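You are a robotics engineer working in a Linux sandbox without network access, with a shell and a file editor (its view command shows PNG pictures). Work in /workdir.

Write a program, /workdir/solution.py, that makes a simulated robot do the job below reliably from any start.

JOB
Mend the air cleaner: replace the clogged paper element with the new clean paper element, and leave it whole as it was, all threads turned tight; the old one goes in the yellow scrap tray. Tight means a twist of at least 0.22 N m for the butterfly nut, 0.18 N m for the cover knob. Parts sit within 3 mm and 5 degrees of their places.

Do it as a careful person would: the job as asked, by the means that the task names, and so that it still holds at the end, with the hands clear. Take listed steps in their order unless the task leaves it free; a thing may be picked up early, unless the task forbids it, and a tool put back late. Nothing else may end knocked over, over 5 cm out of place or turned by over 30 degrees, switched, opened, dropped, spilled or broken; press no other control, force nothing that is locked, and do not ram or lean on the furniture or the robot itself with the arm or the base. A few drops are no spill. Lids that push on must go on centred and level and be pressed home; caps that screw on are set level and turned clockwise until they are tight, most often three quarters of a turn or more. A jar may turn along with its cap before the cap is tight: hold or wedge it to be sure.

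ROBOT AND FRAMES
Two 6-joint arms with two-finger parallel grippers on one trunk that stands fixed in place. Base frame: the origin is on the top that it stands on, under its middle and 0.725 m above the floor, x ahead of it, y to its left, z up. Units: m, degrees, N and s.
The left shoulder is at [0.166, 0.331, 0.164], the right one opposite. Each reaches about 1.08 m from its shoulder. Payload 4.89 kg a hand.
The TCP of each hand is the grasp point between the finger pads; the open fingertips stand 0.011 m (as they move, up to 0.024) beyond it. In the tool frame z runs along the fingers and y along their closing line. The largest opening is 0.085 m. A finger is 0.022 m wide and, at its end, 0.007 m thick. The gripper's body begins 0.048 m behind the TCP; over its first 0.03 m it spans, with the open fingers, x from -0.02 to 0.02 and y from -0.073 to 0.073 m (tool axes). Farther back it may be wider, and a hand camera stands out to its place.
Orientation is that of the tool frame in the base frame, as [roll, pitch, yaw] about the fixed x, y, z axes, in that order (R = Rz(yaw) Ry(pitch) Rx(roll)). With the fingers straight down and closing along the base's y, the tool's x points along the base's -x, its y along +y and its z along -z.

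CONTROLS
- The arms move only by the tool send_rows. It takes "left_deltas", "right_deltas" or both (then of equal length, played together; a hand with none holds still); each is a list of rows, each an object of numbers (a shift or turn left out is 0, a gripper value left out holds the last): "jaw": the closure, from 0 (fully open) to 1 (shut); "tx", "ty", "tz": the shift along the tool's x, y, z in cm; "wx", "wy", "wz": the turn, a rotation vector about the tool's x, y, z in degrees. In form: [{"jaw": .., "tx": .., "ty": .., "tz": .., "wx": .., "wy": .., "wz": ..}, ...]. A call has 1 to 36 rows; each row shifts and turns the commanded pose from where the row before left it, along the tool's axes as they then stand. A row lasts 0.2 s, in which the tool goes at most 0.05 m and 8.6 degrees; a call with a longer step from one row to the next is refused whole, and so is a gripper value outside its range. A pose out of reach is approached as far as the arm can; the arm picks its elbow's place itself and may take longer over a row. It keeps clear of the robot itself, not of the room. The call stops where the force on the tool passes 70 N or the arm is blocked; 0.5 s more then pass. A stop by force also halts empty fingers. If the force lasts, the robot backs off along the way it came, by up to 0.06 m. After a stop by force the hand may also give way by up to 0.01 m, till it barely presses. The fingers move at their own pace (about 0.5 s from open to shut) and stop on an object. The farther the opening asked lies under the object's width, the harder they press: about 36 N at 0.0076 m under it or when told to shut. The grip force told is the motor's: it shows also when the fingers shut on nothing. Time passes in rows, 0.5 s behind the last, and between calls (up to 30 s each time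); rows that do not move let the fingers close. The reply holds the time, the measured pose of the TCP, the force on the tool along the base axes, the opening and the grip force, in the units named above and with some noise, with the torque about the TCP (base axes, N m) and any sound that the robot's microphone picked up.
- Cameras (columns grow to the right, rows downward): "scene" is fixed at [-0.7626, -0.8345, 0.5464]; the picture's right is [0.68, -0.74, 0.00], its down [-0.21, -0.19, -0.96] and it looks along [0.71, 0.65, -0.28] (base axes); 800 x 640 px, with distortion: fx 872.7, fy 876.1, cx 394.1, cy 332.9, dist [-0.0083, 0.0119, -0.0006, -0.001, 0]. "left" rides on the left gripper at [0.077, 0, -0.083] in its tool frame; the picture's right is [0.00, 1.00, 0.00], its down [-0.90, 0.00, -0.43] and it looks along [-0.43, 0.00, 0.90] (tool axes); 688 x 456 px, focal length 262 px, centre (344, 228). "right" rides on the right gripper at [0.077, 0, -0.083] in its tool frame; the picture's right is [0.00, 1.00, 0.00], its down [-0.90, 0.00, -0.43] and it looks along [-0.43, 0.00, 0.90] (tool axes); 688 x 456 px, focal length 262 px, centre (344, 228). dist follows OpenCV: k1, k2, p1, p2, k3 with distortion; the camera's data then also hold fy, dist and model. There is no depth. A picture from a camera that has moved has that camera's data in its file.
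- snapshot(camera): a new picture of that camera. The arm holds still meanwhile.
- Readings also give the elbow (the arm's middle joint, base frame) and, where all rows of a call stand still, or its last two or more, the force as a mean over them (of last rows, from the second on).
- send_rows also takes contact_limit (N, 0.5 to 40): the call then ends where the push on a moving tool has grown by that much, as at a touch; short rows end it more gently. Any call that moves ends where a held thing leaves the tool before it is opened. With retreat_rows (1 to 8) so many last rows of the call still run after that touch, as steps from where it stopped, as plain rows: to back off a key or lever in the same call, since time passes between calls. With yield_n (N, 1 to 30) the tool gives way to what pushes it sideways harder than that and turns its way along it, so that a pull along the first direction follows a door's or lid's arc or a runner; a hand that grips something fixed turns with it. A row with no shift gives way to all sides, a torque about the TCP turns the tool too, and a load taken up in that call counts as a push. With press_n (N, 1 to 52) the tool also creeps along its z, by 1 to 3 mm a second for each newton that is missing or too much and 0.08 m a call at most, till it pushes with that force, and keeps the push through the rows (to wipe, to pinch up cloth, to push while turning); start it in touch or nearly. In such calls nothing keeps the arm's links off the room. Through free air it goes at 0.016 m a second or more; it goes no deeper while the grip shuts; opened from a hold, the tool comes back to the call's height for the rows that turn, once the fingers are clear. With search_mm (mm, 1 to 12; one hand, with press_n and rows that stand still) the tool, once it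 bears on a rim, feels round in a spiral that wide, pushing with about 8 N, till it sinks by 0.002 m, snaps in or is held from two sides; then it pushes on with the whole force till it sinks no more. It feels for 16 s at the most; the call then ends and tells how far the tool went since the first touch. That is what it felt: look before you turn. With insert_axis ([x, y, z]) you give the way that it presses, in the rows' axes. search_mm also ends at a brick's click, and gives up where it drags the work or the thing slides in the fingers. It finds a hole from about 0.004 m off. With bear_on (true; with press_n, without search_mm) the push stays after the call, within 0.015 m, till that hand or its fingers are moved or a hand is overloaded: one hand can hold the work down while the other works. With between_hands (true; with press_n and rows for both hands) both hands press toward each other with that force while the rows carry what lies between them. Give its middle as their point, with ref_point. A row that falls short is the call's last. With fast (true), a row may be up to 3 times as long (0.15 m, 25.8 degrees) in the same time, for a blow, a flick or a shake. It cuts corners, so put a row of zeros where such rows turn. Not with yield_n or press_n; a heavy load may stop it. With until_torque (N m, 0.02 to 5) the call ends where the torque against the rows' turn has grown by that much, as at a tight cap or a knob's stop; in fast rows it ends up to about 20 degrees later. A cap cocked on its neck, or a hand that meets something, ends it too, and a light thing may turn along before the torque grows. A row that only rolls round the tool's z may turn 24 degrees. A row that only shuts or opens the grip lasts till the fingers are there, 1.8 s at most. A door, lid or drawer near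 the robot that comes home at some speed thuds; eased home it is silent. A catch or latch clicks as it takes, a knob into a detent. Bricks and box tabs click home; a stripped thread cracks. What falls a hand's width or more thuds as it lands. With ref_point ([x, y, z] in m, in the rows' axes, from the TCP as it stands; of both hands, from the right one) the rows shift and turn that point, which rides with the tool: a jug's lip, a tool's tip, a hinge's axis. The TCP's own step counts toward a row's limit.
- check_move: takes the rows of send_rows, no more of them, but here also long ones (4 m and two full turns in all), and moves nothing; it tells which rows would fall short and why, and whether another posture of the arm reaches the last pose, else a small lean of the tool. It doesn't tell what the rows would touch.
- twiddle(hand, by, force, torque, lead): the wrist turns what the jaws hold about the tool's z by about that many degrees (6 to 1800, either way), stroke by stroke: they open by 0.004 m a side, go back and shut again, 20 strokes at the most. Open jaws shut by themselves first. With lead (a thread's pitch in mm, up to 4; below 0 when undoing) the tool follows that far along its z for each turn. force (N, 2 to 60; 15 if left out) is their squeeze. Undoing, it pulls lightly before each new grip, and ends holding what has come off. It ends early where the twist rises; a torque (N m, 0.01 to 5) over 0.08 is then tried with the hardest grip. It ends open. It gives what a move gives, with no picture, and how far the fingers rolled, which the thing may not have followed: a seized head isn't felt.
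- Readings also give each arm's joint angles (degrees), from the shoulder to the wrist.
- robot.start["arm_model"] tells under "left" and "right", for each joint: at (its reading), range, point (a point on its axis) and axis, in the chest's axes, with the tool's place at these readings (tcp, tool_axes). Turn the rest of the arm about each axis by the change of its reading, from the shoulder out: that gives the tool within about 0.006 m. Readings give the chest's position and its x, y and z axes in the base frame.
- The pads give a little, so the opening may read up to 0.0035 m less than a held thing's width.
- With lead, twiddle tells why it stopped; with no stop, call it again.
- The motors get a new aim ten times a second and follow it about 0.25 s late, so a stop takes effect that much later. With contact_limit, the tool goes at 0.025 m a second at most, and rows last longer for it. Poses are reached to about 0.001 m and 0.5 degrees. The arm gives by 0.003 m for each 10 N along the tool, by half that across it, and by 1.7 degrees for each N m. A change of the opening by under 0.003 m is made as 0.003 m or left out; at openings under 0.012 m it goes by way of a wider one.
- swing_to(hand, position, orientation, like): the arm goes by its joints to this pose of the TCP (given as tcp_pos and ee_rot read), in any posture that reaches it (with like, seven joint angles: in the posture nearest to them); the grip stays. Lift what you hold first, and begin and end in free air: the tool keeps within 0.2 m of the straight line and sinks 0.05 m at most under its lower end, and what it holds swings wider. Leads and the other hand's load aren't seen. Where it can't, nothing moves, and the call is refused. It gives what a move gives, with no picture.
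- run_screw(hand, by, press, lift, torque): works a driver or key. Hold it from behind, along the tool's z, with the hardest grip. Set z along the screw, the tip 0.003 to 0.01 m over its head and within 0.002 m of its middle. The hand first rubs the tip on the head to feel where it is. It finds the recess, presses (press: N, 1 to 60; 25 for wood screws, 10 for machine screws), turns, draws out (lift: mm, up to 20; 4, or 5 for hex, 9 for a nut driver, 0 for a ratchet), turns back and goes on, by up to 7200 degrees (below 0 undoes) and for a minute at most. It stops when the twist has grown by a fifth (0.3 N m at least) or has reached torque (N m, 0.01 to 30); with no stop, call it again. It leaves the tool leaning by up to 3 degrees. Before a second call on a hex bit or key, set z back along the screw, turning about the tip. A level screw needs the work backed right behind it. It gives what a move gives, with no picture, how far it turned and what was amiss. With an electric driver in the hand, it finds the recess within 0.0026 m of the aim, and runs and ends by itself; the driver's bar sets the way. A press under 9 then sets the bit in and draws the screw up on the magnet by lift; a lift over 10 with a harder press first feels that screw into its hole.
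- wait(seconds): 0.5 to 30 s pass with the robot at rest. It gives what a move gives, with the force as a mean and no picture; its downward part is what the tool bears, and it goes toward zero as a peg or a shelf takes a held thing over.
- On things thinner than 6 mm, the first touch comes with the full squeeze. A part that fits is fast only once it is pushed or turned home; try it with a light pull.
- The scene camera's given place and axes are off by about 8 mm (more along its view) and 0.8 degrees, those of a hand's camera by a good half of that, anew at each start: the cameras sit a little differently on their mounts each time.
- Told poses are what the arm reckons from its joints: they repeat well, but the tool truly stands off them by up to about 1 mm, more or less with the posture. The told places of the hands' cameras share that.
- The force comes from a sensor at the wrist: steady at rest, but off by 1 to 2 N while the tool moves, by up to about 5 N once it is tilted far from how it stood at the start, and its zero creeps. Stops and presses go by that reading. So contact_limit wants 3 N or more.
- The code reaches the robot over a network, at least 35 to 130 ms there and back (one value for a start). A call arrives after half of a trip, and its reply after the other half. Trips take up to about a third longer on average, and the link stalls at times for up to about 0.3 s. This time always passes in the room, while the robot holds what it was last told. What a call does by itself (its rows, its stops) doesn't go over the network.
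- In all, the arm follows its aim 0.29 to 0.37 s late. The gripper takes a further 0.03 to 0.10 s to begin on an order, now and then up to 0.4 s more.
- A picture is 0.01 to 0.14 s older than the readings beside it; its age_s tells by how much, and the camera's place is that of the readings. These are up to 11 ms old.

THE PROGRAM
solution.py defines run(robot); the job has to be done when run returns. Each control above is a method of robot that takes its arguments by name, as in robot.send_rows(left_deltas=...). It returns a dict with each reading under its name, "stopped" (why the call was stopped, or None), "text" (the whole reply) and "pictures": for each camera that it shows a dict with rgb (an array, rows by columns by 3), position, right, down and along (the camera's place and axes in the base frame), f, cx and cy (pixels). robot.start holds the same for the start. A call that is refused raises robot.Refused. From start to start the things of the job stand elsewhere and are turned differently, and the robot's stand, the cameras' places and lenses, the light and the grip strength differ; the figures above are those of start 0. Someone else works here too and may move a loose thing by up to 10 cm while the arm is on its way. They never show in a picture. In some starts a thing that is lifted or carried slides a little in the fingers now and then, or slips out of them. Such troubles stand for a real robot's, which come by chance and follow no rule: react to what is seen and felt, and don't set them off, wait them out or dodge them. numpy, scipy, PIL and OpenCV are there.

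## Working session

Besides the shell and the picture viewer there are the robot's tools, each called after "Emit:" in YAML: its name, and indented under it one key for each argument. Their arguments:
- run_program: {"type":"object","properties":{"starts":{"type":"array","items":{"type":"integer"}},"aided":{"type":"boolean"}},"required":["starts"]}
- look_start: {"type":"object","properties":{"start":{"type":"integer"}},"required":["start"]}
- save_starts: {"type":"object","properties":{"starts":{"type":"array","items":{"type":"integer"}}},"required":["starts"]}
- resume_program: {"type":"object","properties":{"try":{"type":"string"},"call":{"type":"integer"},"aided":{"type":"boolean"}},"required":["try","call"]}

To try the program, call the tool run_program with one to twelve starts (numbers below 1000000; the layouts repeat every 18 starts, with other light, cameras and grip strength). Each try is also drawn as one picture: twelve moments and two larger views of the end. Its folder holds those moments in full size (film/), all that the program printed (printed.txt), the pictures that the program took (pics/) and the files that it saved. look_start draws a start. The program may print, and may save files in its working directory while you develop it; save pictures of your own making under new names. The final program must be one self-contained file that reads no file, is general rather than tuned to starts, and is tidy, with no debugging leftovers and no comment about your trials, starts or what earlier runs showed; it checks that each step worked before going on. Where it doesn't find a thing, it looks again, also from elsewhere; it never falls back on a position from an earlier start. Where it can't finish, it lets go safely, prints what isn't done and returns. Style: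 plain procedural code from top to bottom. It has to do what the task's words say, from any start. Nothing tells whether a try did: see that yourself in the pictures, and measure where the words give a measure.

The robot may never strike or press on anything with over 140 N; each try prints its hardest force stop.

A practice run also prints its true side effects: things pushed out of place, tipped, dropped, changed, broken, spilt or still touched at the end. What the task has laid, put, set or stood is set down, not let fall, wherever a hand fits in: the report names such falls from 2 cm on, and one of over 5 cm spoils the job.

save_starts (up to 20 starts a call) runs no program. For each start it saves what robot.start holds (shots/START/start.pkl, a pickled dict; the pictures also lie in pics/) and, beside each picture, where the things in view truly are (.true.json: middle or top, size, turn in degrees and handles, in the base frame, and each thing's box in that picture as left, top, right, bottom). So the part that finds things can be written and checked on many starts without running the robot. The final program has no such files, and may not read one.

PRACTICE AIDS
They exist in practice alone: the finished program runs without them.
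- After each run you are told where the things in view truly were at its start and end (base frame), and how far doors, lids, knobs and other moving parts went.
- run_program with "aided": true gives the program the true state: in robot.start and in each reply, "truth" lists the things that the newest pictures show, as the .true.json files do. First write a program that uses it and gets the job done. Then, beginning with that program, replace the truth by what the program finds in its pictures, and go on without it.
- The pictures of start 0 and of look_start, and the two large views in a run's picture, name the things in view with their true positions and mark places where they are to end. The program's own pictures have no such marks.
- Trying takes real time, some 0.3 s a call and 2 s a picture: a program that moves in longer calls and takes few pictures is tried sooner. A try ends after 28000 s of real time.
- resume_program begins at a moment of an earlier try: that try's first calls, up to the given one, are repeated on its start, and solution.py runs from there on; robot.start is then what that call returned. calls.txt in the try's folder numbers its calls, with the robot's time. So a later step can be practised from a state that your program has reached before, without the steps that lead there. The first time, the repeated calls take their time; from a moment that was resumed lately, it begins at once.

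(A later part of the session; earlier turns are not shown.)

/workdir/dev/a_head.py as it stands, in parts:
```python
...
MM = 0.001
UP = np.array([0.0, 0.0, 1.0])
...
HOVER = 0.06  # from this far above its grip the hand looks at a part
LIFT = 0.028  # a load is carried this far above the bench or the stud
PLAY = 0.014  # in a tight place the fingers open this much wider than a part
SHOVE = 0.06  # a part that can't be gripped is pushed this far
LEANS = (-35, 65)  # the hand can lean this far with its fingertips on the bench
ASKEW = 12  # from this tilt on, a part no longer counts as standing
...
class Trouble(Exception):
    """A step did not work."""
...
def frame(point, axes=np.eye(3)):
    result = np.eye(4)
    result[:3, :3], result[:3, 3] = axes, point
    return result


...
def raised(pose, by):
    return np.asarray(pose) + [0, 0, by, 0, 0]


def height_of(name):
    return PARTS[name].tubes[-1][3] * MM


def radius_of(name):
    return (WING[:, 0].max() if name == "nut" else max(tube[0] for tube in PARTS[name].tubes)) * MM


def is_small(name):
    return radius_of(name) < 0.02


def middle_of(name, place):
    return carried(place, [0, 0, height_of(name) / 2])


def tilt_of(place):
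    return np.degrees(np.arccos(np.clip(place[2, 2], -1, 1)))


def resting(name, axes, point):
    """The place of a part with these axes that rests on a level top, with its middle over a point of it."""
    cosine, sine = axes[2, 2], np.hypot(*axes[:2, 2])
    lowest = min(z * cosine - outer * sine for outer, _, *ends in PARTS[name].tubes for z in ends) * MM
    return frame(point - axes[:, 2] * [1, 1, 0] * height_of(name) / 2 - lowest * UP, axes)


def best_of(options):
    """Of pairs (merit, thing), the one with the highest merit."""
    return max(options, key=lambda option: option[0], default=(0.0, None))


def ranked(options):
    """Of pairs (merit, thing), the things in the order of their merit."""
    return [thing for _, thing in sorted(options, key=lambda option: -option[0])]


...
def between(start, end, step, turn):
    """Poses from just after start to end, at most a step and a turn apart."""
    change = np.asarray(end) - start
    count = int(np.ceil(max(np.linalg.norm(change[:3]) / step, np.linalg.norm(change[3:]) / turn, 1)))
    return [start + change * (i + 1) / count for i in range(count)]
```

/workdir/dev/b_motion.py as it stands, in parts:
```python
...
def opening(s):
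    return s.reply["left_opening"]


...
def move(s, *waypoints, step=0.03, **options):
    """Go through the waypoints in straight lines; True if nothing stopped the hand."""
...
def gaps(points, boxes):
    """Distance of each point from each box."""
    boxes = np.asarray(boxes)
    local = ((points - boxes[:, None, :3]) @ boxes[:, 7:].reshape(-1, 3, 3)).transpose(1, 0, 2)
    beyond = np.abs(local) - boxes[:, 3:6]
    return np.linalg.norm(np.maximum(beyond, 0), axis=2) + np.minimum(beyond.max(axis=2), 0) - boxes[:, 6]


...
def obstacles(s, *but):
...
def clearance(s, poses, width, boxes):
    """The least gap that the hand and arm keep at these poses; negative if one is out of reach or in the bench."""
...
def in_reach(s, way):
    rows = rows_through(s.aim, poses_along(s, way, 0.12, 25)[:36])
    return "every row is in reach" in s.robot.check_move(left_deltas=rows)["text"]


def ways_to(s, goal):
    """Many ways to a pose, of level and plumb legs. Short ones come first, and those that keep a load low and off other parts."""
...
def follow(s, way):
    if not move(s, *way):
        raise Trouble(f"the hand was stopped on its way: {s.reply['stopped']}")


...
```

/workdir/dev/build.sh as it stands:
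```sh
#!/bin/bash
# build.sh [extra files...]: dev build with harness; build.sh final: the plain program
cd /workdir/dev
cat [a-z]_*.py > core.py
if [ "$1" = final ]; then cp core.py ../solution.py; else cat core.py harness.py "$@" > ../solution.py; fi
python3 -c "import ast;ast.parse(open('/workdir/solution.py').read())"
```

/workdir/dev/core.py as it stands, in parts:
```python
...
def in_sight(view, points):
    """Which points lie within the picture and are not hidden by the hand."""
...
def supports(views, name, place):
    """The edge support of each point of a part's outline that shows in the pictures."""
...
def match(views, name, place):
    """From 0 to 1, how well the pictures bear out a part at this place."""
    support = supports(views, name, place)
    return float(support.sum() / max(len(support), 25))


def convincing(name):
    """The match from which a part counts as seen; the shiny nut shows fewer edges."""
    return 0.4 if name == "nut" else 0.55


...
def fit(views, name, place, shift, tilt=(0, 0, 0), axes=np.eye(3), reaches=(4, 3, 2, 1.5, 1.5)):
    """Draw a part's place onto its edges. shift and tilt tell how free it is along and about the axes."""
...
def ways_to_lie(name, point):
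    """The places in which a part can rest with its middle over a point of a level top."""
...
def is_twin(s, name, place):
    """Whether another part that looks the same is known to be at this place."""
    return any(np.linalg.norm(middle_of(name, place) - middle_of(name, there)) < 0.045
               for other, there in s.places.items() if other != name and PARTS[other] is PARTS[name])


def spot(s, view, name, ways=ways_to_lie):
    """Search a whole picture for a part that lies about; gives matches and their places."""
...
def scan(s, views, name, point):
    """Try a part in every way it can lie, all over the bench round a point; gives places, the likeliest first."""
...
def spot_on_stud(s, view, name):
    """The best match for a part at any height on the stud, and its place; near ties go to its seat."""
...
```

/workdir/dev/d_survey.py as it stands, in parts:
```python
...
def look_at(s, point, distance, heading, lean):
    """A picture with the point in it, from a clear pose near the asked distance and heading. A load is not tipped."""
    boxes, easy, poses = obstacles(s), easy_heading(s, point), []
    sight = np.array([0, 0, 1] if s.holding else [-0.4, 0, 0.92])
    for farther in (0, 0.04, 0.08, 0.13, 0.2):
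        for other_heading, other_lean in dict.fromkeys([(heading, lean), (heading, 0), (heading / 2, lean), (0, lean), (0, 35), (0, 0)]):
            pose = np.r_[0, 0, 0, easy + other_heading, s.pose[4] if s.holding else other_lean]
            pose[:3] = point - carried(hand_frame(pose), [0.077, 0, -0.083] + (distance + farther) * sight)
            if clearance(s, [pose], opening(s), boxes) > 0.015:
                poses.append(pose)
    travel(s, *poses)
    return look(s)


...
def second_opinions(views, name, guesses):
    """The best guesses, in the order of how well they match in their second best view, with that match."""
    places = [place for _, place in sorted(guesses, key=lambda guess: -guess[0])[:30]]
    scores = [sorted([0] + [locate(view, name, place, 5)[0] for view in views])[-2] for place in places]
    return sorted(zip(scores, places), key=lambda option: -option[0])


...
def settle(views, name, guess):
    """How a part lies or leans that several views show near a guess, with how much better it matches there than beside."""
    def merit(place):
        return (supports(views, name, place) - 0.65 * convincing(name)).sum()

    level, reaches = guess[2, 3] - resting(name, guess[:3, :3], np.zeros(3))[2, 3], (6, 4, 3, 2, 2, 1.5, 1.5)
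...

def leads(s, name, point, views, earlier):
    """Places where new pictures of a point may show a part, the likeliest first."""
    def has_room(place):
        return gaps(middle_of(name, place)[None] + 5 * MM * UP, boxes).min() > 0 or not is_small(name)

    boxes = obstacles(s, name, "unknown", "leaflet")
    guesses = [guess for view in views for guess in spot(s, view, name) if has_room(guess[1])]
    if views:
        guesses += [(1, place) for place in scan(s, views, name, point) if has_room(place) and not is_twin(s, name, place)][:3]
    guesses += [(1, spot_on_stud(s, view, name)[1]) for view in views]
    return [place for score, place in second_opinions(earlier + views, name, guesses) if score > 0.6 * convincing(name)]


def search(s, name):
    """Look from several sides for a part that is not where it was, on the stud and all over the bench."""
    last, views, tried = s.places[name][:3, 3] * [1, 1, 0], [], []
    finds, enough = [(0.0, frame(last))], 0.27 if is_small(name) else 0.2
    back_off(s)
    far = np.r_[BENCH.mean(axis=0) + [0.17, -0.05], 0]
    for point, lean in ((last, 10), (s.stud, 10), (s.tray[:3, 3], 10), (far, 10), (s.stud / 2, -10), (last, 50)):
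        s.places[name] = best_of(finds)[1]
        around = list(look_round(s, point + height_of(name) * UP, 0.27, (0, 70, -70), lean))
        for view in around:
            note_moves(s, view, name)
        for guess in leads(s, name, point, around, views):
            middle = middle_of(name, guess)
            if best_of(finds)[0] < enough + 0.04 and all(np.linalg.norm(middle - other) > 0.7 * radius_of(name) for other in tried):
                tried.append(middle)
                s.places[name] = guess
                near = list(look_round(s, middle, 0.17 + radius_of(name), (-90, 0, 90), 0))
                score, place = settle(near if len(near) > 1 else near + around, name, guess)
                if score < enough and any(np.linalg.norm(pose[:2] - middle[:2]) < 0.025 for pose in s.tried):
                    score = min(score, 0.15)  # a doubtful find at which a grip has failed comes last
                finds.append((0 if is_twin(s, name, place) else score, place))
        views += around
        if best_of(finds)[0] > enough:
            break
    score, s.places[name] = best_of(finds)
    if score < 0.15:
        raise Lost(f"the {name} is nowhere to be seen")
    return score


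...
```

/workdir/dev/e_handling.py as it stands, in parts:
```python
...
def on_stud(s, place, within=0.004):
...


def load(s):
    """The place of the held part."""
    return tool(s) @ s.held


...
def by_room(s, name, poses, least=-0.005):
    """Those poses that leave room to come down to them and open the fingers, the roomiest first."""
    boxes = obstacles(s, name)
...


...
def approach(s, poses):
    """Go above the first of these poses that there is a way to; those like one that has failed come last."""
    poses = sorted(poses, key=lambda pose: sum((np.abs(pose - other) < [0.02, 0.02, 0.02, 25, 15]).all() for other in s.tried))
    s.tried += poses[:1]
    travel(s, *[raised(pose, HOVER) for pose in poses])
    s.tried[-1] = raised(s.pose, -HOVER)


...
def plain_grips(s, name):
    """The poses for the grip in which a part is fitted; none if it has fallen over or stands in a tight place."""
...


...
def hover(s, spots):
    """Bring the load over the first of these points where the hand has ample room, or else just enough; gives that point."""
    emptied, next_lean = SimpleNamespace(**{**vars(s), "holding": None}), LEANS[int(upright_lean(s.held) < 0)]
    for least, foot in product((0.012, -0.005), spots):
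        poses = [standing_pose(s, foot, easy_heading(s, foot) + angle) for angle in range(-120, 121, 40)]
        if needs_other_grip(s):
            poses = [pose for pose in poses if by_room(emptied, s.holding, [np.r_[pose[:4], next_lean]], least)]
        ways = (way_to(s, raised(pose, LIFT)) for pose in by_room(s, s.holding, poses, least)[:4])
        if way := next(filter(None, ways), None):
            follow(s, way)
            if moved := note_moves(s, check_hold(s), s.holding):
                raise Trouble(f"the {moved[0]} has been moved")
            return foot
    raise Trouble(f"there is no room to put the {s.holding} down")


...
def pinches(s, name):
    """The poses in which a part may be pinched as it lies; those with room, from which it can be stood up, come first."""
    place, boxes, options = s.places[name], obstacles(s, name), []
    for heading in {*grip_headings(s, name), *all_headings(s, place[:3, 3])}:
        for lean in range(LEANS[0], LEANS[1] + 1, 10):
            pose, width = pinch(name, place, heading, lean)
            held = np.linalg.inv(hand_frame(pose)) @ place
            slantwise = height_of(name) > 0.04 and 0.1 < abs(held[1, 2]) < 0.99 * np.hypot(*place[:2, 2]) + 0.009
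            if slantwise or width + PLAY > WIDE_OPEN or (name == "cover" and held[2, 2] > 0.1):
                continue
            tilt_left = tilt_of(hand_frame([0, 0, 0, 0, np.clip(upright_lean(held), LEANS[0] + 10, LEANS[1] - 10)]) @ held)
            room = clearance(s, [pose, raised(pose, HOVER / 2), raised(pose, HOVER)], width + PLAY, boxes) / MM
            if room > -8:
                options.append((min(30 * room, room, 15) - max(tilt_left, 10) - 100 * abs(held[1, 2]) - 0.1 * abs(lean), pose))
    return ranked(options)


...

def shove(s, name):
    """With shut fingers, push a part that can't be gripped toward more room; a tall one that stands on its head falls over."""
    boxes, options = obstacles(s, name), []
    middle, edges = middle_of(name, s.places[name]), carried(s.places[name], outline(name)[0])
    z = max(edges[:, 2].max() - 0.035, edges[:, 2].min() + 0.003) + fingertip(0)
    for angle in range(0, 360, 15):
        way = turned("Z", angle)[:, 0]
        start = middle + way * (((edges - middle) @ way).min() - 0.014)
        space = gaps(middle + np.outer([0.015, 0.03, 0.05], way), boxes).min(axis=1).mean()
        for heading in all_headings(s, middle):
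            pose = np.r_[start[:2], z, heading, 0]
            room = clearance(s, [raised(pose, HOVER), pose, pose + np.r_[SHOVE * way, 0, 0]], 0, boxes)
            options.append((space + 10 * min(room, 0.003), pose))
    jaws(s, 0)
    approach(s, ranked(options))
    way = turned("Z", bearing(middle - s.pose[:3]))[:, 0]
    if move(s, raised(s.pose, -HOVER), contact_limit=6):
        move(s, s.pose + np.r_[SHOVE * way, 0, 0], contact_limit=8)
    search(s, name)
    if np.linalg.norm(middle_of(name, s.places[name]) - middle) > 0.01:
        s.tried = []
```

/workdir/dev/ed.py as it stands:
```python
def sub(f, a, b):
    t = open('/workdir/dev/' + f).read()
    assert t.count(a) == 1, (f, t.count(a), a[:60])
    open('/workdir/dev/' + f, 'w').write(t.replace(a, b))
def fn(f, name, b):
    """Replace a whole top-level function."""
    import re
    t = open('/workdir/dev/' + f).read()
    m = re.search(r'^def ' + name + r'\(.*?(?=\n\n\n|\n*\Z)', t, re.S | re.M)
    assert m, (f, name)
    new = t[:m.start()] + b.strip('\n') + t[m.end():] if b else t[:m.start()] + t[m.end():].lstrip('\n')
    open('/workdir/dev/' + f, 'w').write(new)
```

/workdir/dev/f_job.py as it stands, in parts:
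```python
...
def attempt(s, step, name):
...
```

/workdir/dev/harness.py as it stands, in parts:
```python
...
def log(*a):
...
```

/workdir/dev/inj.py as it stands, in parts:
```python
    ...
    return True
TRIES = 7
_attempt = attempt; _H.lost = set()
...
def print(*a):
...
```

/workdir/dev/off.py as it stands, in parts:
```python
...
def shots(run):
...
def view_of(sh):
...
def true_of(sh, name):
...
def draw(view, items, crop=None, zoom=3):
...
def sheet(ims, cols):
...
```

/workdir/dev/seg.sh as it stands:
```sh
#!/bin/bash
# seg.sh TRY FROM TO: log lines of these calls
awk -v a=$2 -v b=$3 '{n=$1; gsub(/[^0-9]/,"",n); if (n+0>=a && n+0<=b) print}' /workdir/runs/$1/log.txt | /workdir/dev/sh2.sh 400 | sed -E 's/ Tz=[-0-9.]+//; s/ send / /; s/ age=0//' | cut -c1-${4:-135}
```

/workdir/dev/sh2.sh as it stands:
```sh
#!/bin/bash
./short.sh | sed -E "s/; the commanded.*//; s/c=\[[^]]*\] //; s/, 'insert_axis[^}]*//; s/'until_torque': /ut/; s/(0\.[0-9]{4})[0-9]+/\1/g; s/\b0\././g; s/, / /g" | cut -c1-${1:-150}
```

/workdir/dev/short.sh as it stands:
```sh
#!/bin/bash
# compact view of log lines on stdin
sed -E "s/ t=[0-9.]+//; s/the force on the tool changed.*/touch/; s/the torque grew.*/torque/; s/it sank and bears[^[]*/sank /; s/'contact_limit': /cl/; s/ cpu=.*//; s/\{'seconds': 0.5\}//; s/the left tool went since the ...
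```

```bash
cd /workdir/dev; python3 - <<'EOF'
from ed import *
sub('e_handling.py', '''            options.append((space + 10 * min(room, 0.003), pose))
''', '''            if room > SQUEEZE:
                options.append((space + 10 * min(room, 0.003), pose))
''')
sub('e_handling.py', '''width + PLAY, boxes) / MM
            if room > -8:
                options.append((min(30 * room, room, 15) - max''', '''width + PLAY, boxes)
            if room > SQUEEZE:
                options.append((min(30 * room, room, 0.015) / MM - max''')
sub('a_head.py', '''LEANS = (''', '''SQUEEZE = -0.009  # the least clearance that is worth a gentle try, as the hand's shape is drawn too large
LEANS = (''')
fn('b_motion.py', 'way_to', '''
def way_to(s, goal, above=0.0):
    """The first way to above a pose that keeps clear of everything known, or else a narrow one; it and the pose must be in reach."""
    boxes, end, narrow, refusals = obstacles(s), raised(goal, above), [], 0
    enough = min(0.02, clearance(s, [s.pose, end], opening(s), boxes) - 2 * MM)
    ways = ways_to(s, end) if clearance(s, [end], opening(s), boxes) > SQUEEZE else []
    while ways:
        way, lack = list(ways.pop(0)), 0
        for leg in (2, 1, 3, 0, 4):
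            if lack < 0.012:
                room = clearance(s, between(way[leg], way[leg + 1], 0.012, 8), opening(s), boxes)
                lack = max(lack, (min(enough, 0.005) if leg in (0, 4) else max(enough, 0.012)) - room)
        if lack == 0:
            if in_reach(s, way + [goal]):
                return way
            refusals += 1
            del ways[:3 ** refusals - 3]  # the next ones are much like it
        elif lack < 0.012:
            narrow.append((-lack, way))
    way = best_of(narrow)[1]
    return way if way and in_reach(s, way + [goal]) else None
''')
fn('b_motion.py', 'follow', '''
def go_if_possible(s, goals, above):
    """Go above the first of these poses that there is a way to; False if there is none."""
    way = next(filter(None, (way_to(s, goal, above) for goal in goals)), None)
    if way and not move(s, *way):
        raise Trouble(f"the hand was stopped on its way: {s.reply['stopped']}")
    return way is not None
''')
fn('b_motion.py', 'travel', '''
def travel(s, *goals, above=0.0):
    if not go_if_possible(s, goals[:10], above):
        raise Trouble("there is no clear way for the hand")
''')
sub('e_handling.py', 'travel(s, *[raised(pose, HOVER) for pose in poses])', 'travel(s, *poses, above=HOVER)')
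sub('e_handling.py', '''        ways = (way_to(s, raised(pose, LIFT)) for pose in by_room(s, s.holding, poses, least)[:4])
        if way := next(filter(None, ways), None):
            follow(s, way)
''', '''        if go_if_possible(s, by_room(s, s.holding, poses, least)[:4], LIFT):
''')
sub('f_job.py', '''        else:
            shove(s, name)
''', '''        elif neighbours := tall_neighbours(s, name):
            s.tried = []
            attempt(s, take_off, neighbours[0])
        else:
            shove(s, name)
''')
sub('e_handling.py', '''def shove(''', '''def tall_neighbours(s, name):
    """The tall parts that stand loose beside a part and can be taken away, the nearest first."""
    loose = [other for other, place in s.places.items() if other != name and is_tall(other) and not on_stud(s, place)]
    spaces = [np.linalg.norm(s.places[other][:2, 3] - s.places[name][:2, 3]) - radius_of(other) - radius_of(name) for other in loose]
    return ranked((-space, other) for space, other in zip(spaces, loose) if space < 0.035 and plain_grips(s, other))


def shove(''')
sub('a_head.py', '''def middle_of(''', '''def is_tall(name):
    return height_of(name) > 0.04


def middle_of(''')
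import re, glob
for f in glob.glob('[b-z]_*.py'):
    t = open(f).read(); open(f, 'w').write(re.sub(r'height_of\((\w+)\) > 0\.04\b', r'is_tall(\1)', t))
EOF
grep -n 'follow(\|way_to(' [a-z]_*.py t2.py; ./build.sh
cat > t13.py <<'EOF'
"""Dump settle's candidates for true jobs."""
from off import *
from multiprocessing import Pool
jobs = [j for j in pickle.load(open('/tmp/jobs.pkl', 'rb')) if j[5] and (j[1] in ('knob', 'seal', 'nut') or j[3] not in (0, 180))]
def go(i):
    run, name, P, tilt, g, ok = jobs[i]; V = [view_of(x)[1] for x in g]; C = []; f0 = core.fit
    def spy(views, *a, **k):
        p = f0(views, *a, **k)
        if len(views) > 1: u = supports(V, name, p); C.append((len(C) >= min(10, len(ways_to_lie(name, P))), tilt_of(p), u.sum(), len(u), p[2, 3] - resting(name, p[:3, :3], np.zeros(3))[2, 3]))
        return p
    core.fit = spy; settle(V, name, g[0]['state']['places'][name]); core.fit = f0
    return run, name, tilt, C
if __name__ == '__main__':
    cv2.setNumThreads(1); pickle.dump(Pool(2).map(go, range(len(jobs)), 1), open('/tmp/cands.pkl', 'wb'))
EOF
OMP_NUM_THREADS=1 OPENBLAS_NUM_THREADS=1 timeout 570 python3 t13.py; cat > /tmp/b.py <<'EOF'
import pickle, numpy as np
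R = pickle.load(open('/tmp/cands.pkl','rb'))
for k, up, lean in [(.65,0,1.2),(.65,.25,1.2),(.8,0,1.2),(.8,.25,1.3),(.8,.4,1.4),(.95,.25,1.3),(.65,.4,1.4)]:
    bad=[]
    for run,name,t,C in R:
        c0 = k*(.4 if name=='nut' else .55)
        def m(c): return (c[2]-c0*c[3])*(1+up*(c[1]<12))/(lean if c[0] else 1)
        c=max(C,key=m); d=abs(c[1]-t)
        if name in('seal','foam'): d=min(d,abs(180-c[1]-t))
        if d>11: bad.append(f'{name}{t}/{c[1]:.0f}'+'L'*c[0])
    print(k,up,lean,len(R),len(bad),' '.join(bad))
EOF
python3 /tmp/b.py
```

```text
b_motion.py:224:def way_to(s, goal, above=0.0):
b_motion.py:248:    way = next(filter(None, (way_to(s, goal, above) for goal in goals)), None)
0.65 0 1.2 149 12 cover86/149 seal0/103L seal0/21L knob121/58L cover149/92 knob161/17L knob90/2 knob122/58L knob0/32 cover70/132L cover70/91L cover70/133L
0.65 0.25 1.2 149 11 cover86/149 seal0/103L knob121/58L cover149/92 knob161/5 knob90/2 knob122/58L knob35/2 cover70/132L cover70/91L cover70/133L
0.8 0 1.2 149 13 cover86/149 seal0/103L seal0/21L knob121/58L cover149/92 knob161/17L knob90/2 knob122/58L knob0/15L knob0/32 cover70/132L cover70/91L cover70/133L
0.8 0.25 1.3 149 11 cover86/139L seal0/103L seal0/21L knob121/58L cover149/97L knob161/17L knob90/2 knob122/58L cover70/132L cover70/91L cover70/133L
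0.8 0.4 1.4 149 14 knob180/4 cover86/139L seal0/103L knob121/58L cover149/97L knob161/5 knob90/2 knob90/4 knob180/1 knob122/58L knob35/2 cover70/132L cover70/91L cover70/133L
0.95 0.25 1.3 149 18 knob180/4 cover86/139L knob180/3 seal0/103L seal0/21L knob121/58L cover149/97L knob161/17L knob180/1 knob90/5L knob90/22L knob180/3 knob180/1 knob122/58L knob0/32 cover70/132L cover70/91L cover70/133L
0.65 0.4 1.4 149 12 cover86/139L seal0/103L knob121/58L cover149/97L knob161/5 knob90/2 knob90/4 knob122/58L knob35/2 cover70/132L cover70/91L cover70/133L
```

```bash
cd /workdir/dev; cat > /tmp/a.py <<'EOF'
import sys; sys.path.insert(0,'/workdir/dev')
from off import *
S=shots('032_start7'); ims=[]
for end in (225, 290, 325, 360):
    g=[x for x in S if x['n']<=end and not x['state']['holding']]
    import re
    ends=[int(m) for m in re.findall(r'\[(\d+)\] search knob', open('/workdir/runs/032_start7/log.txt').read())]
for end in ends[1:]:
    g=[x for x in S if x['n']<=end][-3:]; V=[view_of(x)[1] for x in g]; t=true_of(g[-1],'knob'); P=np.array(t['centre'])
    sc,pl=settle(V,'knob',g[0]['state']['places']['knob']); up=fit(V,'knob',frame(P*[1,1,0]),(.002,)*3,(2,2,0),reaches=(2,1.5,1.5))
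    print(end,t['tilt'],round(tilt_of(pl)),[(round(u.mean(),2),len(u),round((u-.36).sum())) for u in (supports(V,'knob',p) for p in (pl,up))], round(pl[2,3]-resting('knob',pl[:3,:3],np.zeros(3))[2,3],4))
    if end==ends[2] or end==ends[4]: ims+=[draw(v,[('knob',pl),('knob',up)],300,5) for v in V]
sheet(ims,3)
EOF
python3 /tmp/a.py
```

```text
188 0 5 [(np.float32(0.73), 174, 64), (np.float32(0.61), 186, 47)] 0.0023
225 0 34 [(np.float32(0.69), 192, 64), (np.float32(0.66), 183, 55)] -0.0005
262 35 41 [(np.float32(0.71), 194, 67), (np.float32(0.63), 192, 51)] -0.0004
299 0 32 [(np.float32(0.78), 186, 79), (np.float32(0.73), 192, 71)] -0.0015
336 0 32 [(np.float32(0.74), 185, 70), (np.float32(0.71), 192, 66)] -0.0006
373 0 32 [(np.float32(0.75), 187, 73), (np.float32(0.72), 192, 70)] -0.0015
```

View /tmp/m.png

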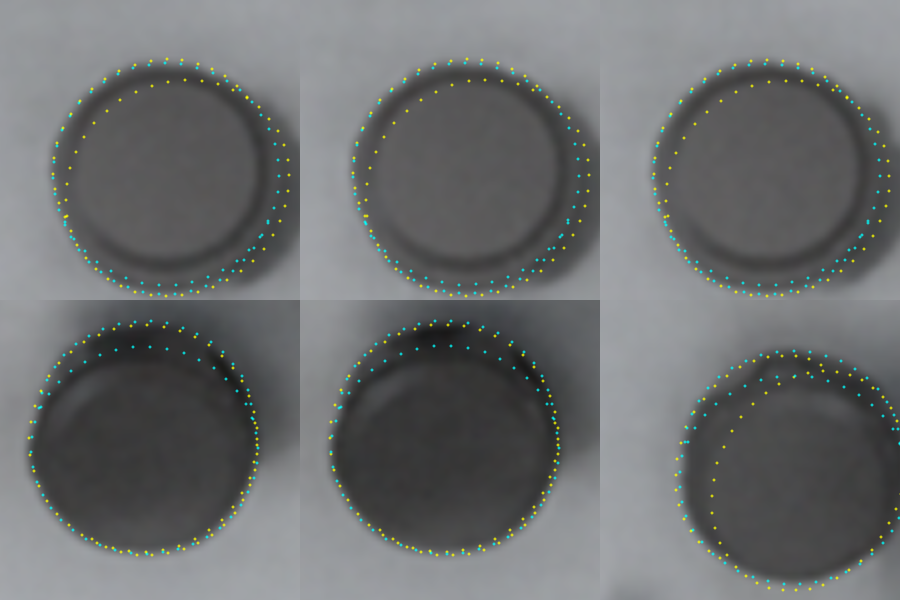

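```bash
cd /workdir/dev; python3 - <<'EOF'
from ed import *
sub('d_survey.py', '''        for other_heading, other_lean in dict.fromkeys([(heading, lean), (heading, 0), (heading / 2, lean), (0, lean), (0, 35), (0, 0)]):
''', '''        for other_heading, other_lean in dict.fromkeys(stances):
''')
sub('d_survey.py', '''    sight = np.array([0, 0, 1] if s.holding else [-0.4, 0, 0.92])
''', '''    sight = np.array([0, 0, 1] if s.holding else [-0.4, 0, 0.92])
    stances = [(heading, lean), (heading, 0), (heading / 2, lean), (heading / 2, 45), (heading / 3, 55), (0, lean), (0, 35), (0, 0)]
''')
sub('d_survey.py', '''        return (supports(views, name, place) - 0.65 * convincing(name)).sum()
''', '''        return (supports(views, name, place) - 0.65 * convincing(name)).sum() * (1.2 if tilt_of(place) < ASKEW else 1)
''')
EOF
./build.sh; cat > /tmp/a.py <<'EOF'
import sys; sys.path.insert(0,'/workdir/dev')
from off import *
ims=[]
for run,n,name,P,tilt,sh in pickle.load(open('/tmp/eps.pkl','rb')):
    if name!='nut' or not 60<tilt<125: continue
    V=[view_of(x) for x in [x for x in sh if not x['state']['holding']][:3]]; s=V[0][0]; V=[v for _,v in V]
    F=scan(s,V,name,s.places[name][:3,3]); hit=[k for k,p in enumerate(F) if np.linalg.norm(middle_of(name,p)-P)<.012]
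    L=leads(s,name,s.places[name][:3,3],V,[]); h2=[k for k,p in enumerate(L) if np.linalg.norm(middle_of(name,p)-P)<.012]
    N=sorted([view_of(x)[1] for x in sh[:60]], key=lambda v: np.linalg.norm(v.camera[:3,3]-P)+9*(not in_sight(v,P[None])[0]))[:3]
    sc,pl=settle(N,name,F[hit[0]] if hit else frame(P*[1,1,0]))
    print(run,n,P,tilt,hit[:1],h2[:1],round(sc,2),round(match(N,name,pl),2),round(tilt_of(pl)))
    ims+=[draw(v,[(name,pl)],240,4) for v in N[:2]]
sheet(ims,4)
EOF
timeout 550 python3 /tmp/a.py
```

```text
021_start5 300 [0.209 0.233 0.008] 90 [0] [0] 0.4 0.61 90
028_start2 407 [0.133 0.106 0.008] 90 [0] [2] 0.31 0.48 93
032_start0 501 [0.088 0.116 0.008] 115 [0] [6] 0.36 0.57 114
032_start0 601 [0.18  0.166 0.008] 90 [1] [11] 0.25 0.4 88
032_start4 517 [0.097 0.274 0.008] 90 [] [6] 0.26 0.48 91
032_start6 850 [0.188 0.097 0.008] 90 [0] [5] 0.26 0.45 92
```

View /tmp/m.png

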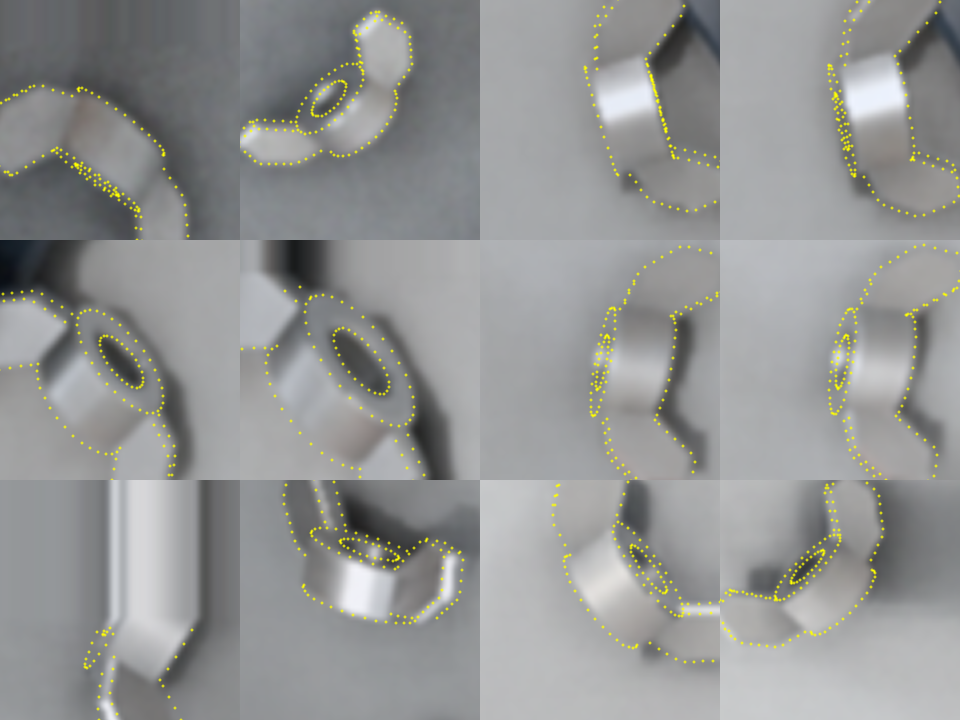

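```bash
cd /workdir/dev; python3 - <<'EOF'
from ed import *
fn('d_survey.py', 'leads', '''
def leads(s, name, point, views, earlier):
    """Places where new pictures of a point may show a part, the likeliest first."""
    def can_be(place):
        room = gaps(middle_of(name, place)[None] + 5 * MM * UP, boxes).min()
        return room > 0 if is_small(name) else not is_twin(s, name, place)

    boxes = obstacles(s, name, "unknown", "leaflet")
    scanned = list(filter(can_be, scan(s, views, name, point))) if views else []
    guesses = [guess for view in views for guess in spot(s, view, name) if can_be(guess[1])]
    guesses += [(1, spot_on_stud(s, view, name)[1]) for view in views]
    spotted = [place for score, place in second_opinions(earlier + views, name, guesses) if score > 0.6 * convincing(name)]
    return scanned[:1] + spotted[:1] + scanned[1:3] + spotted[1:10]
''')
sub('d_survey.py', "0.27 if is_small(name) else 0.2", "0.24 if is_small(name) else 0.2")
sub('d_survey.py', "enough + 0.04", "enough + 0.06")
sub('inj.py', "> 330", "> 420")
sub('inj.py', "TRIES = 7", "TRIES = 8")
EOF
./build.sh inj.py
```

```text
(no output)
```

Emit:
run_program:
  starts: [3,5,8,11,12,15,17,7]
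  aided: true

```text
start 3: the program ran to its end; ended at 3031 s after 1716 calls; force stops 0; side effects: none; picture: runs/033_start3/film.png
truly, at the start (base frame, m): clean paper element middle [0.274, -0.058, 0.026], turned -104.0 degrees; cleaner cover middle [0.02, 0.12, 0.081], turned -90.0 degrees; cover knob middle [0.02, 0.12, 0.146], turned -90.0 degrees; air cleaner leaflet middle [0.358, 0.281, 0.133], turned -101.0 degrees
truly, at the end (base frame, m): cleaner cover middle [0.02, 0.12, 0.081], turned 132.0 degrees; cover knob middle [0.02, 0.12, 0.146], turned 151.0 degrees; clogged paper element middle [0.167, -0.269, 0.03], turned 46.0 degrees; air cleaner leaflet middle [0.35, 0.308, 0.133], turned -104.0 degrees
The air cleaner is mended.

start 5: the program ran to its end; ended at 4059 s after 2189 calls; force stops 3, the hardest at 553 N; side effects: air clogged broken; door big panel2 is still touched; pressed on air carburetor with the arm or base; picture: runs/033_start5/film.png
truly, at the start (base frame, m): clean paper element middle [0.152, 0.108, 0.026], turned 61.0 degrees; cleaner cover middle [0.02, 0.12, 0.081], turned -90.0 degrees; cover knob middle [0.02, 0.12, 0.146], turned -90.0 degrees
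truly, at the end (base frame, m): foam sleeve middle [0.099, -0.18, 0.023], turned -50.0 degrees; element lid middle [0.221, -0.02, 0.007], turned -36.0 degrees; cleaner cover middle [0.458, -0.107, 0.055], turned 19.0 degrees; clogged paper element middle [0.522, -0.289, 0.019], turned 50.0 degrees; air scrap top [0.241, -0.154, 0.004], turned -91.0 degrees; yellow scrap tray middle [0.241, -0.154, 0.015], turned -91.0 degrees
Stopped: row 1 steps farther than a row can; nothing moved.
Not done: throw out the old element, put on the new element, put on the foam, put on the lid, put on the seal, put on the nut, put on the cover, put on the knob, throw out the old element

start 8: the program ran to its end; ended at 2502 s after 1409 calls; force stops 0; side effects: none; picture: runs/033_start8/film.png
truly, at the start (base frame, m): clean paper element middle [0.237, -0.055, 0.026], turned -171.0 degrees; cleaner cover middle [0.07, 0.12, 0.081], turned -90.0 degrees; cover knob middle [0.07, 0.12, 0.146], turned -90.0 degrees; air scrap top [0.22, -0.27, 0.004], turned -90.0 degrees; air cleaner leaflet middle [0.412, 0.273, 0.133], turned -94.0 degrees
truly, at the end (base frame, m): cleaner cover middle [0.069, 0.12, 0.081], turned -74.0 degrees; cover knob middle [0.07, 0.12, 0.146], turned -179.0 degrees; clogged paper element middle [0.22, -0.269, 0.03], turned -64.0 degrees; air scrap top [0.22, -0.27, 0.004], turned -90.0 degrees; air cleaner leaflet middle [0.412, 0.273, 0.133], turned -94.0 degrees
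The air cleaner is mended.

start 11: the program ran to its end; ended at 3120 s after 1917 calls; force stops 0; side effects: air clogged broken; picture: runs/033_start11/film.png
truly, at the start (base frame, m): clean paper element middle [0.181, 0.013, 0.026], turned 9.0 degrees; cleaner cover middle [0.02, 0.12, 0.081], turned -90.0 degrees; cover knob middle [0.02, 0.12, 0.146], turned -90.0 degrees; air cleaner leaflet middle [0.368, 0.275, 0.133], turned -100.0 degrees
truly, at the end (base frame, m): clean paper element middle [0.181, -0.001, 0.026], turned -70.0 degrees; foam sleeve middle [0.44, -0.061, 0.023], turned 53.0 degrees; element lid middle [0.121, -0.099, 0.007], turned -93.0 degrees; cleaner cover middle [0.251, 0.431, 0.045], turned -166.0 degrees; butterfly nut middle [0.175, 0.19, 0.009], turned 12.0 degrees; clogged paper element middle [0.167, -0.271, 0.03], turned -91.0 degrees; air cleaner leaflet middle [0.374, 0.276, 0.133], turned -98.0 degrees
The air cleaner is mended.

start 12: the program ran to its end; ended at 2756 s after 1576 calls; force stops 0; side effects: none; picture: runs/033_start12/film.png
truly, at the start (base frame, m): clean paper element middle [0.146, 0.005, 0.026], turned -143.0 degrees; cleaner cover middle [0.02, 0.12, 0.081], turned -90.0 degrees; cover knob middle [0.02, 0.12, 0.146], turned -90.0 degrees; air scrap top [0.181, -0.17, 0.004], turned -160.0 degrees
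truly, at the end (base frame, m): clean paper element middle [0.179, 0.001, 0.026], turned 134.0 degrees; foam sleeve middle [0.282, -0.28, 0.023], turned 122.0 degrees; element lid middle [0.063, 0.046, 0.01], turned -150.0 degrees; rubber seal middle [0.18, 0.079, 0.005], turned -89.0 degrees; cleaner cover middle [0.419, -0.18, 0.055], turned -125.0 degrees; cover knob middle [0.245, 0.112, 0.01], turned -70.0 degrees; clogged paper element middle [0.18, -0.169, 0.03], turned -97.0 degrees; air scrap top [0.181, -0.17, 0.004], turned -160.0 degrees; air cleaner leaflet middle [0.362, 0.166, 0.133], turned -89.0 degrees; yellow scrap tray middle [0.181, -0.17, 0.015], turned -160.0 degrees
The air cleaner is mended.

start 15: the program ran to its end; ended at 3812 s after 2064 calls; force stops 0; side effects: none; picture: runs/033_start15/film.png
truly, at the start (base frame, m): clean paper element middle [0.167, 0.057, 0.026], turned -140.0 degrees; cleaner cover middle [0.02, 0.17, 0.081], turned -90.0 degrees; cover knob middle [0.02, 0.17, 0.146], turned -90.0 degrees; air scrap top [0.17, -0.22, 0.004], turned -90.0 degrees; air cleaner leaflet middle [0.388, 0.288, 0.133], turned -92.0 degrees
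truly, at the end (base frame, m): 
The air cleaner is mended.

start 17: the program ran to its end; ended at 2635 s after 1448 calls; force stops 1, the hardest at 70 N; side effects: air clogged was dropped, not set down; picture: runs/033_start17/film.png
truly, at the start (base frame, m): clean paper element middle [0.212, 0.065, 0.026], turned 179.0 degrees; cleaner cover middle [0.02, 0.12, 0.081], turned -90.0 degrees; cover knob middle [0.02, 0.12, 0.146], turned -90.0 degrees; air cleaner leaflet middle [0.407, 0.135, 0.133], turned -103.0 degrees
truly, at the end (base frame, m): clean paper element middle [0.24, 0.181, 0.026], turned -156.0 degrees; foam sleeve middle [0.235, 0.018, 0.023], turned -1.0 degrees; element lid middle [0.141, -0.261, 0.007], turned 12.0 degrees; rubber seal middle [0.22, 0.08, 0.005], turned 6.0 degrees; cleaner cover middle [0.36, -0.219, 0.055], turned -86.0 degrees; butterfly nut middle [0.221, -0.241, 0.009], turned 31.0 degrees; cover knob middle [0.16, -0.001, 0.01], turned 154.0 degrees; clogged paper element middle [0.177, 0.135, 0.032], turned 49.0 degrees; air scrap top [0.153, -0.124, 0.004], turned -2.0 degrees; yellow scrap tray middle [0.153, -0.124, 0.015], turned -2.0 degrees; air cleaner leaflet middle [0.407, 0.135, 0.133], turned -103.0 degrees
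The air cleaner is mended.

start 7: the program ran to its end; ended at 3641 s after 1885 calls; force stops 0; side effects: none; picture: runs/033_start7/film.png
truly, at the start (base frame, m): clean paper element middle [0.102, -0.09, 0.026], turned 180.0 degrees; cleaner cover middle [0.02, 0.12, 0.081], turned -90.0 degrees; cover knob middle [0.02, 0.12, 0.146], turned -90.0 degrees; air scrap top [0.17, -0.27, 0.004], turned -90.0 degrees; air cleaner leaflet middle [0.238, 0.238, 0.133], turned -93.0 degrees
truly, at the end (base frame, m): 
The air cleaner is mended.
```

```bash
cd /workdir/dev; ./ev2.sh 033
```

```text
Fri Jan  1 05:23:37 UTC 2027
033_start11
   FAILED seal | inj@425 z.20 S38:t4/22 notthere@449 met@451 S37:t4/22 notthere@474 met@476 S38:t4/22 notthere@500 met@502 S40:t24/22 met@528 S34:t7/22 S38:t4/22 (sho) S38:t4/22 (sho) S39:t4/22 (sho) S40:t9/22 (sho) S37:t4/22 (sho) S40:t5/22 (sho) S38:t4/22 (sho) could not be stood up@709 S39:t6/22 S39:t5/22 (sho) S41:t11/22 (sho) S37:t5/22 (sho
   FAILED cover | inj@1369 z.29 S31:t90/90 S32:t89/90 (sho) there no clear way for hand@1663 S30:t90/90 there no clear way for hand@1683 S37:t90/90 met@1714 S32:t89/90 there no clear way for hand@1734 S36:t90/90 there no clear way for hand@1754 S34:t90/90 there no clear way for hand@1774 S34:t90/90 there no clear way for hand@1794
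   recovered 10 
033_start12
   FAILED lid | there no clear way for hand@582 S42:t6/6 there no clear way for hand@603 S43:t6/6 there no clear way for hand@623 S44:t6/6 there no clear way for hand@643 S43:t6/6 there no clear way for hand@663 S41:t6/6 there no clear way for hand@683 S42:t6/6 there no clear way for hand@703
   FAILED knob | inj@1365 z.19 S38:t179/180 there no clear way for hand@1395 S41:t178/180 there no clear way for hand@1424 S41:t179/180 there no clear way for hand@1453 S39:t179/180 there no clear way for hand@1482 S40:t179/180 there no clear way for hand@1511 S39:t179/180 there no clear way for hand@1540 S40:t179/180 there no clear way for hand
   recovered 11 
033_start15
   FAILED knob | inj@131 z.11 S35:t1/0 S44:t1/0 (res) S46:t2/0 (res) S45:t2/0 (res) S46:t1/0 (res) S43:t1/0 (res) S45:t1/0 (res) S40:t2/0 (res) could not be stood up@416 S42:t2/0 !! rescue : TimeoutError()@453
   FAILED nut | inj@1210 z.19 S16:t23/0,e49 notthere@1565 slip@1570 S23:t65/0,e324 notthere@1965 slip@1971
   recovered 10 
033_start17
   FAILED old element | inj@614 z.18 nowhere to be seen@779 nowhere to be seen@930
   recovered 12 
033_start3
   OK foam in 56 | inj@835 z.06 hand was stopped on its way: stopped in @836 could not be lifted@845 could not be lifted@854 could not be lifted@863
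   recovered 14 
033_start5
   FAILED knob | inj@131 z.20 S21:t25/90,e79 slip@432 S25:t27/90,e68 slip@751
   FAILED nut | inj@980 z.05 S27:t99/90,e6 STOP@.1053 slip@1056 S25:t134/132 notthere@1189 S37:t90/90 slip@1219 S23:t90/90 slip@1570
   FAILED old element | inj@2013 z.10 S20:t95/97 notthere@2083 S28:t100/97 notthere@2124 S20:t98/97 STOP@.2182 notthere@2183 STOP@.2184 hand could not be raised: stopped in row@2184 STOP@.2185 hand could not be raised: stopped in row@2185 row 1 steps farther than a row can; noth@2185 row 1 steps farther than a row can; noth@2185
   recovered 4 
033_start7
   FAILED knob | inj@131 z.20 S39:t1/0 S42:t1/0 (res) S45:t2/0 (res) S44:t1/0 (res) S45:t0/0 (res) S43:t1/0 (res) S45:t2/0 (res) S42:t4/0 (res) could not be stood up@417 S46:t2/0 !! rescue : TimeoutError()@454
   FAILED cover | inj@468 z.29 S17:t89/88 S42:t90/90 (sho) there no clear way for hand@603 S42:t90/90 there no clear way for hand@624 S44:t90/90 there no clear way for hand@645 S43:t90/90 there no clear way for hand@666 S42:t90/90 there no clear way for hand@687 S42:t90/90 there no clear way for hand@708 S42:t90/90 there no clear way for hand@729
   FAILED nut | inj@843 z.17 S30:t130/132 notthere@881 S31:t91/90 notthere@919 S43:t4/0 slip@949 S31:t0/0 S40:t4/0 (res) S38:t3/0 (res) notthere@1063 S36:t2/0 notthere@1101 S36:t3/0 notthere@1139 S37:t3/0 notthere@1177
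   recovered 8 
033_start8
   recovered 13 
```

```bash
cd /workdir/dev; ./seg.sh 033_start5 2172 2185 250; python3 - <<'EOF'
import sys; sys.path.insert(0,'/workdir/dev')
from off import *
for sh in shots('033_start5')[-4:]: print(sh['n'], sh['reply']['left_joint angles'], sh['state']['pose'])
EOF
grep -n 'old element' ../runs/033_start11/log.txt | head -12 | ./sh2.sh 110;  ./seg.sh 033_start12 576 583 130
```

```text
 .2172 {cl6} p=[.2169 -.3129 .0357] y=151.6 F=[.8 1.4 -.5] o=.0718 g=.0 
 .2173 jaw .0520 p=[.2168 -.3129 .036] y=151.6 F=[.4 1.5 -.1] o=.0559 g=16.9 
 .2174 {cl20} p=[.2173 -.3126 .0631] y=151.6 F=[.8 1.7 -2.0] o=.0559 g=16.2 
[2175] check_hold old element -> .6563 tilt=98.1 yaw=-119 err=[.4 .2 .6] true tilt=97 yaw=-118.0 held=[-40.7 . 28.4]
 .2177 p=[.4128 -.2811 .0766] y=7.1 F=[.7 2.2 -2.0] o=.0559 g=16.6 
[2178] check_hold old element -> .7787 tilt=.3 yaw=97 err=[-.3 -.3 .5] true tilt=1 yaw=85.0 held=[-40.7 . 28.4]
 .2179 p=[.4128 -.281 .0765] y=7.2 F=[.6 2.2 -2.0] o=.0559 g=16.5 
 .2180 {cl5} p=[.413 -.2806 .0499] y=7.3 F=[1.2 2.2 -.7] o=.0559 g=16.7 STOP touch
 .2181 jaw .0809 p=[.4131 -.2806 .0497] y=7.3 F=[2.3 -.3 -.8] o=.081 g=.1 
[2182] MOVED yellow scrap tray [.235 -.168 .015] yaw -93.0 (call 2181) -> [.236 -.165 .015] yaw -93.0 tilt 0
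 .2182 p=[.4335 -.2937 .0604] y=16.0 F=[96.8 -44.8 -85.9] o=.0614 g=.1 STOP the force on the tool passed its limit at 516 N (the reading ['the left forearm leant on something up to 6 N' 'heard: crack']
[2183] MOVED yellow scrap tray [.236 -.165 .015] yaw -93.0 (call 2182) -> [.237 -.16 .015] yaw -92.0 tilt 0
[2183] !! find old element: Trouble('the old element is not where it should be')
[2184] MOVED yellow scrap tray [.237 -.16 .015] yaw -92.0 (call 2183) -> [.241 -.154 .015] yaw -91.0 tilt 0
 .2184 p=[.4421 -.2919 .0763] y=-2.5 F=[15.7 -22.5 -47.5] o=.0788 g=.1 STOP the arm was blocked (arm near the robot's body); the command ["left hand out of reach approached as far as the arm can: row 1 (row 1: the arm would meet the robot's body; sho
[2184] !! search old element: Trouble("the hand could not be raised: stopped in row 1 (left hand): the arm was blocked (arm near the robot's body)
[2185] MOVED cleaner cover [.419 -.14 .055] yaw -14.0 (call 2184) -> [.458 -.107 .055] yaw 19.0 tilt 0
 .2185 p=[.5912 -.3189 .0812] y=103.6 F=[19.8 .1 19.7] o=.0777 g=.0 STOP the force on the tool passed its limit at 553 N (the reading 
[2185] !! search old element: Trouble('the hand could not be raised: stopped in row 1 (left hand): the force on the tool passed its limit at 553 N (the readings are from after the stop)
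[2185] !! search old element: Refused('row 1 steps farther than a row can; nothing moved')
[2185] !! search old element: Refused('row 1 steps farther than a row can; nothing moved')
[2185] !! FAILED old element
2170 [75.5, 38.0, 0.0, 91.3, 154.6, 114.9, 41.4] [  0.217   -0.3134   0.0959 151.5278 -35.    ]
2175 [75.4, 40.8, 0.0, 92.2, 158.4, 114.9, 41.4] [  0.2176  -0.3131   0.0638 151.4681 -35.    ]
2178 [68.8, 55.2, 0.0, 77.2, 158.2, 150.0, -119.2] [ 0.4132 -0.2808  0.0771  7.0294 63.0669]
2183 [68.9, 63.3, 0.0, 68.3, 157.3, 159.2, -115.9] [ 0.4335 -0.2937  0.0604 12.1158 71.3445]
680:[950] >> throw_out old element
683:[954] sits_at old element -> .0013 tilt=.0 yaw=0 err=[-.7 . 1.3] true tilt=0 yaw=-90.0 age=0
688:[960] check_hold old element -> .7749 tilt=.1 yaw=0 err=[-.5 .1 -.3] true tilt=0 yaw=-90.0 age=0 held=[-26
689:[963] !! INJECTED slip of old element at [.0675 -.0041 .2198]
693:[964] !! check_hold None: Trouble('the old element is no longer in the fingers')
700:[982] search old element -> .5799 tilt=179.4 yaw=0 err=[-1.4 -.1 -.4] true tilt=180 yaw=-35.0 age=0
703:[986] >> throw_out old element
707:[991] find old element -> tilt=179.4 yaw=3 err=[-1.7 -.6 -.4] true tilt=180 yaw=-35.0 age=0
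712:[996] check_hold old element -> .4886 tilt=179.4 yaw=3 err=[-1.5 -1.8 -.7] true tilt=180 yaw=-35.0 age=0 h
715:[1000] check_hold old element -> .5073 tilt=80.4 yaw=135 err=[-.1 -.5 -9.4] true tilt=80 yaw=142.0 age=0 h
720:[1005] !! find old element: Trouble('the old element is not where it should be')
729:[1025] search old element -> .2961 tilt=98.1 yaw=151 err=[-.5 -.7 -. ] true tilt=97 yaw=136.0 age=0
[576] check_hold new element -> .7651 tilt=.2 yaw=-52 err=[ .3 -.7 .7] true tilt=0 yaw=168.0 held=[-26.4 -.2 39.1]
 .577 p=[.1802 -.0015 .0749] y=83.7 F=[-.7 .5 .9] o=.0564 g=19.8 
 .578 {cl5} p=[.1803 -.0006 .0475] y=83.7 F=[-.9 1.0 1.6] o=.0564 g=19.9 STOP touch
 .579 jaw .0814 p=[.1803 -.0006 .0475] y=83.7 F=[-1.0 .5 .9] o=.0816 g=.0 
 .580 p=[.1802 -.0008 .107] y=83.7 F=[-.5 .3 .8] o=.0816 g=.1 
[581] find new element -> tilt=.0 yaw=-52 err=[ .5 -1.1 -. ] true tilt=0 yaw=168.0
[581] take_off new element -> tilt=.0 yaw=-52 err=[ .5 -1.1 -. ] true tilt=0 yaw=168.0
[581] !! OK new element in 17
 .582 jaw .0000 p=[.1802 -.0008 .1069] y=83.7 F=[-.7 .6 .6] o=.0 g=24.7 
[582] !! shove lid: Trouble('there is no clear way for the hand')
 .583 p=[.1807 -.0007 .2605] y=83.3 F=[-.8 .1 1.3] o=.0 g=24.5 
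```

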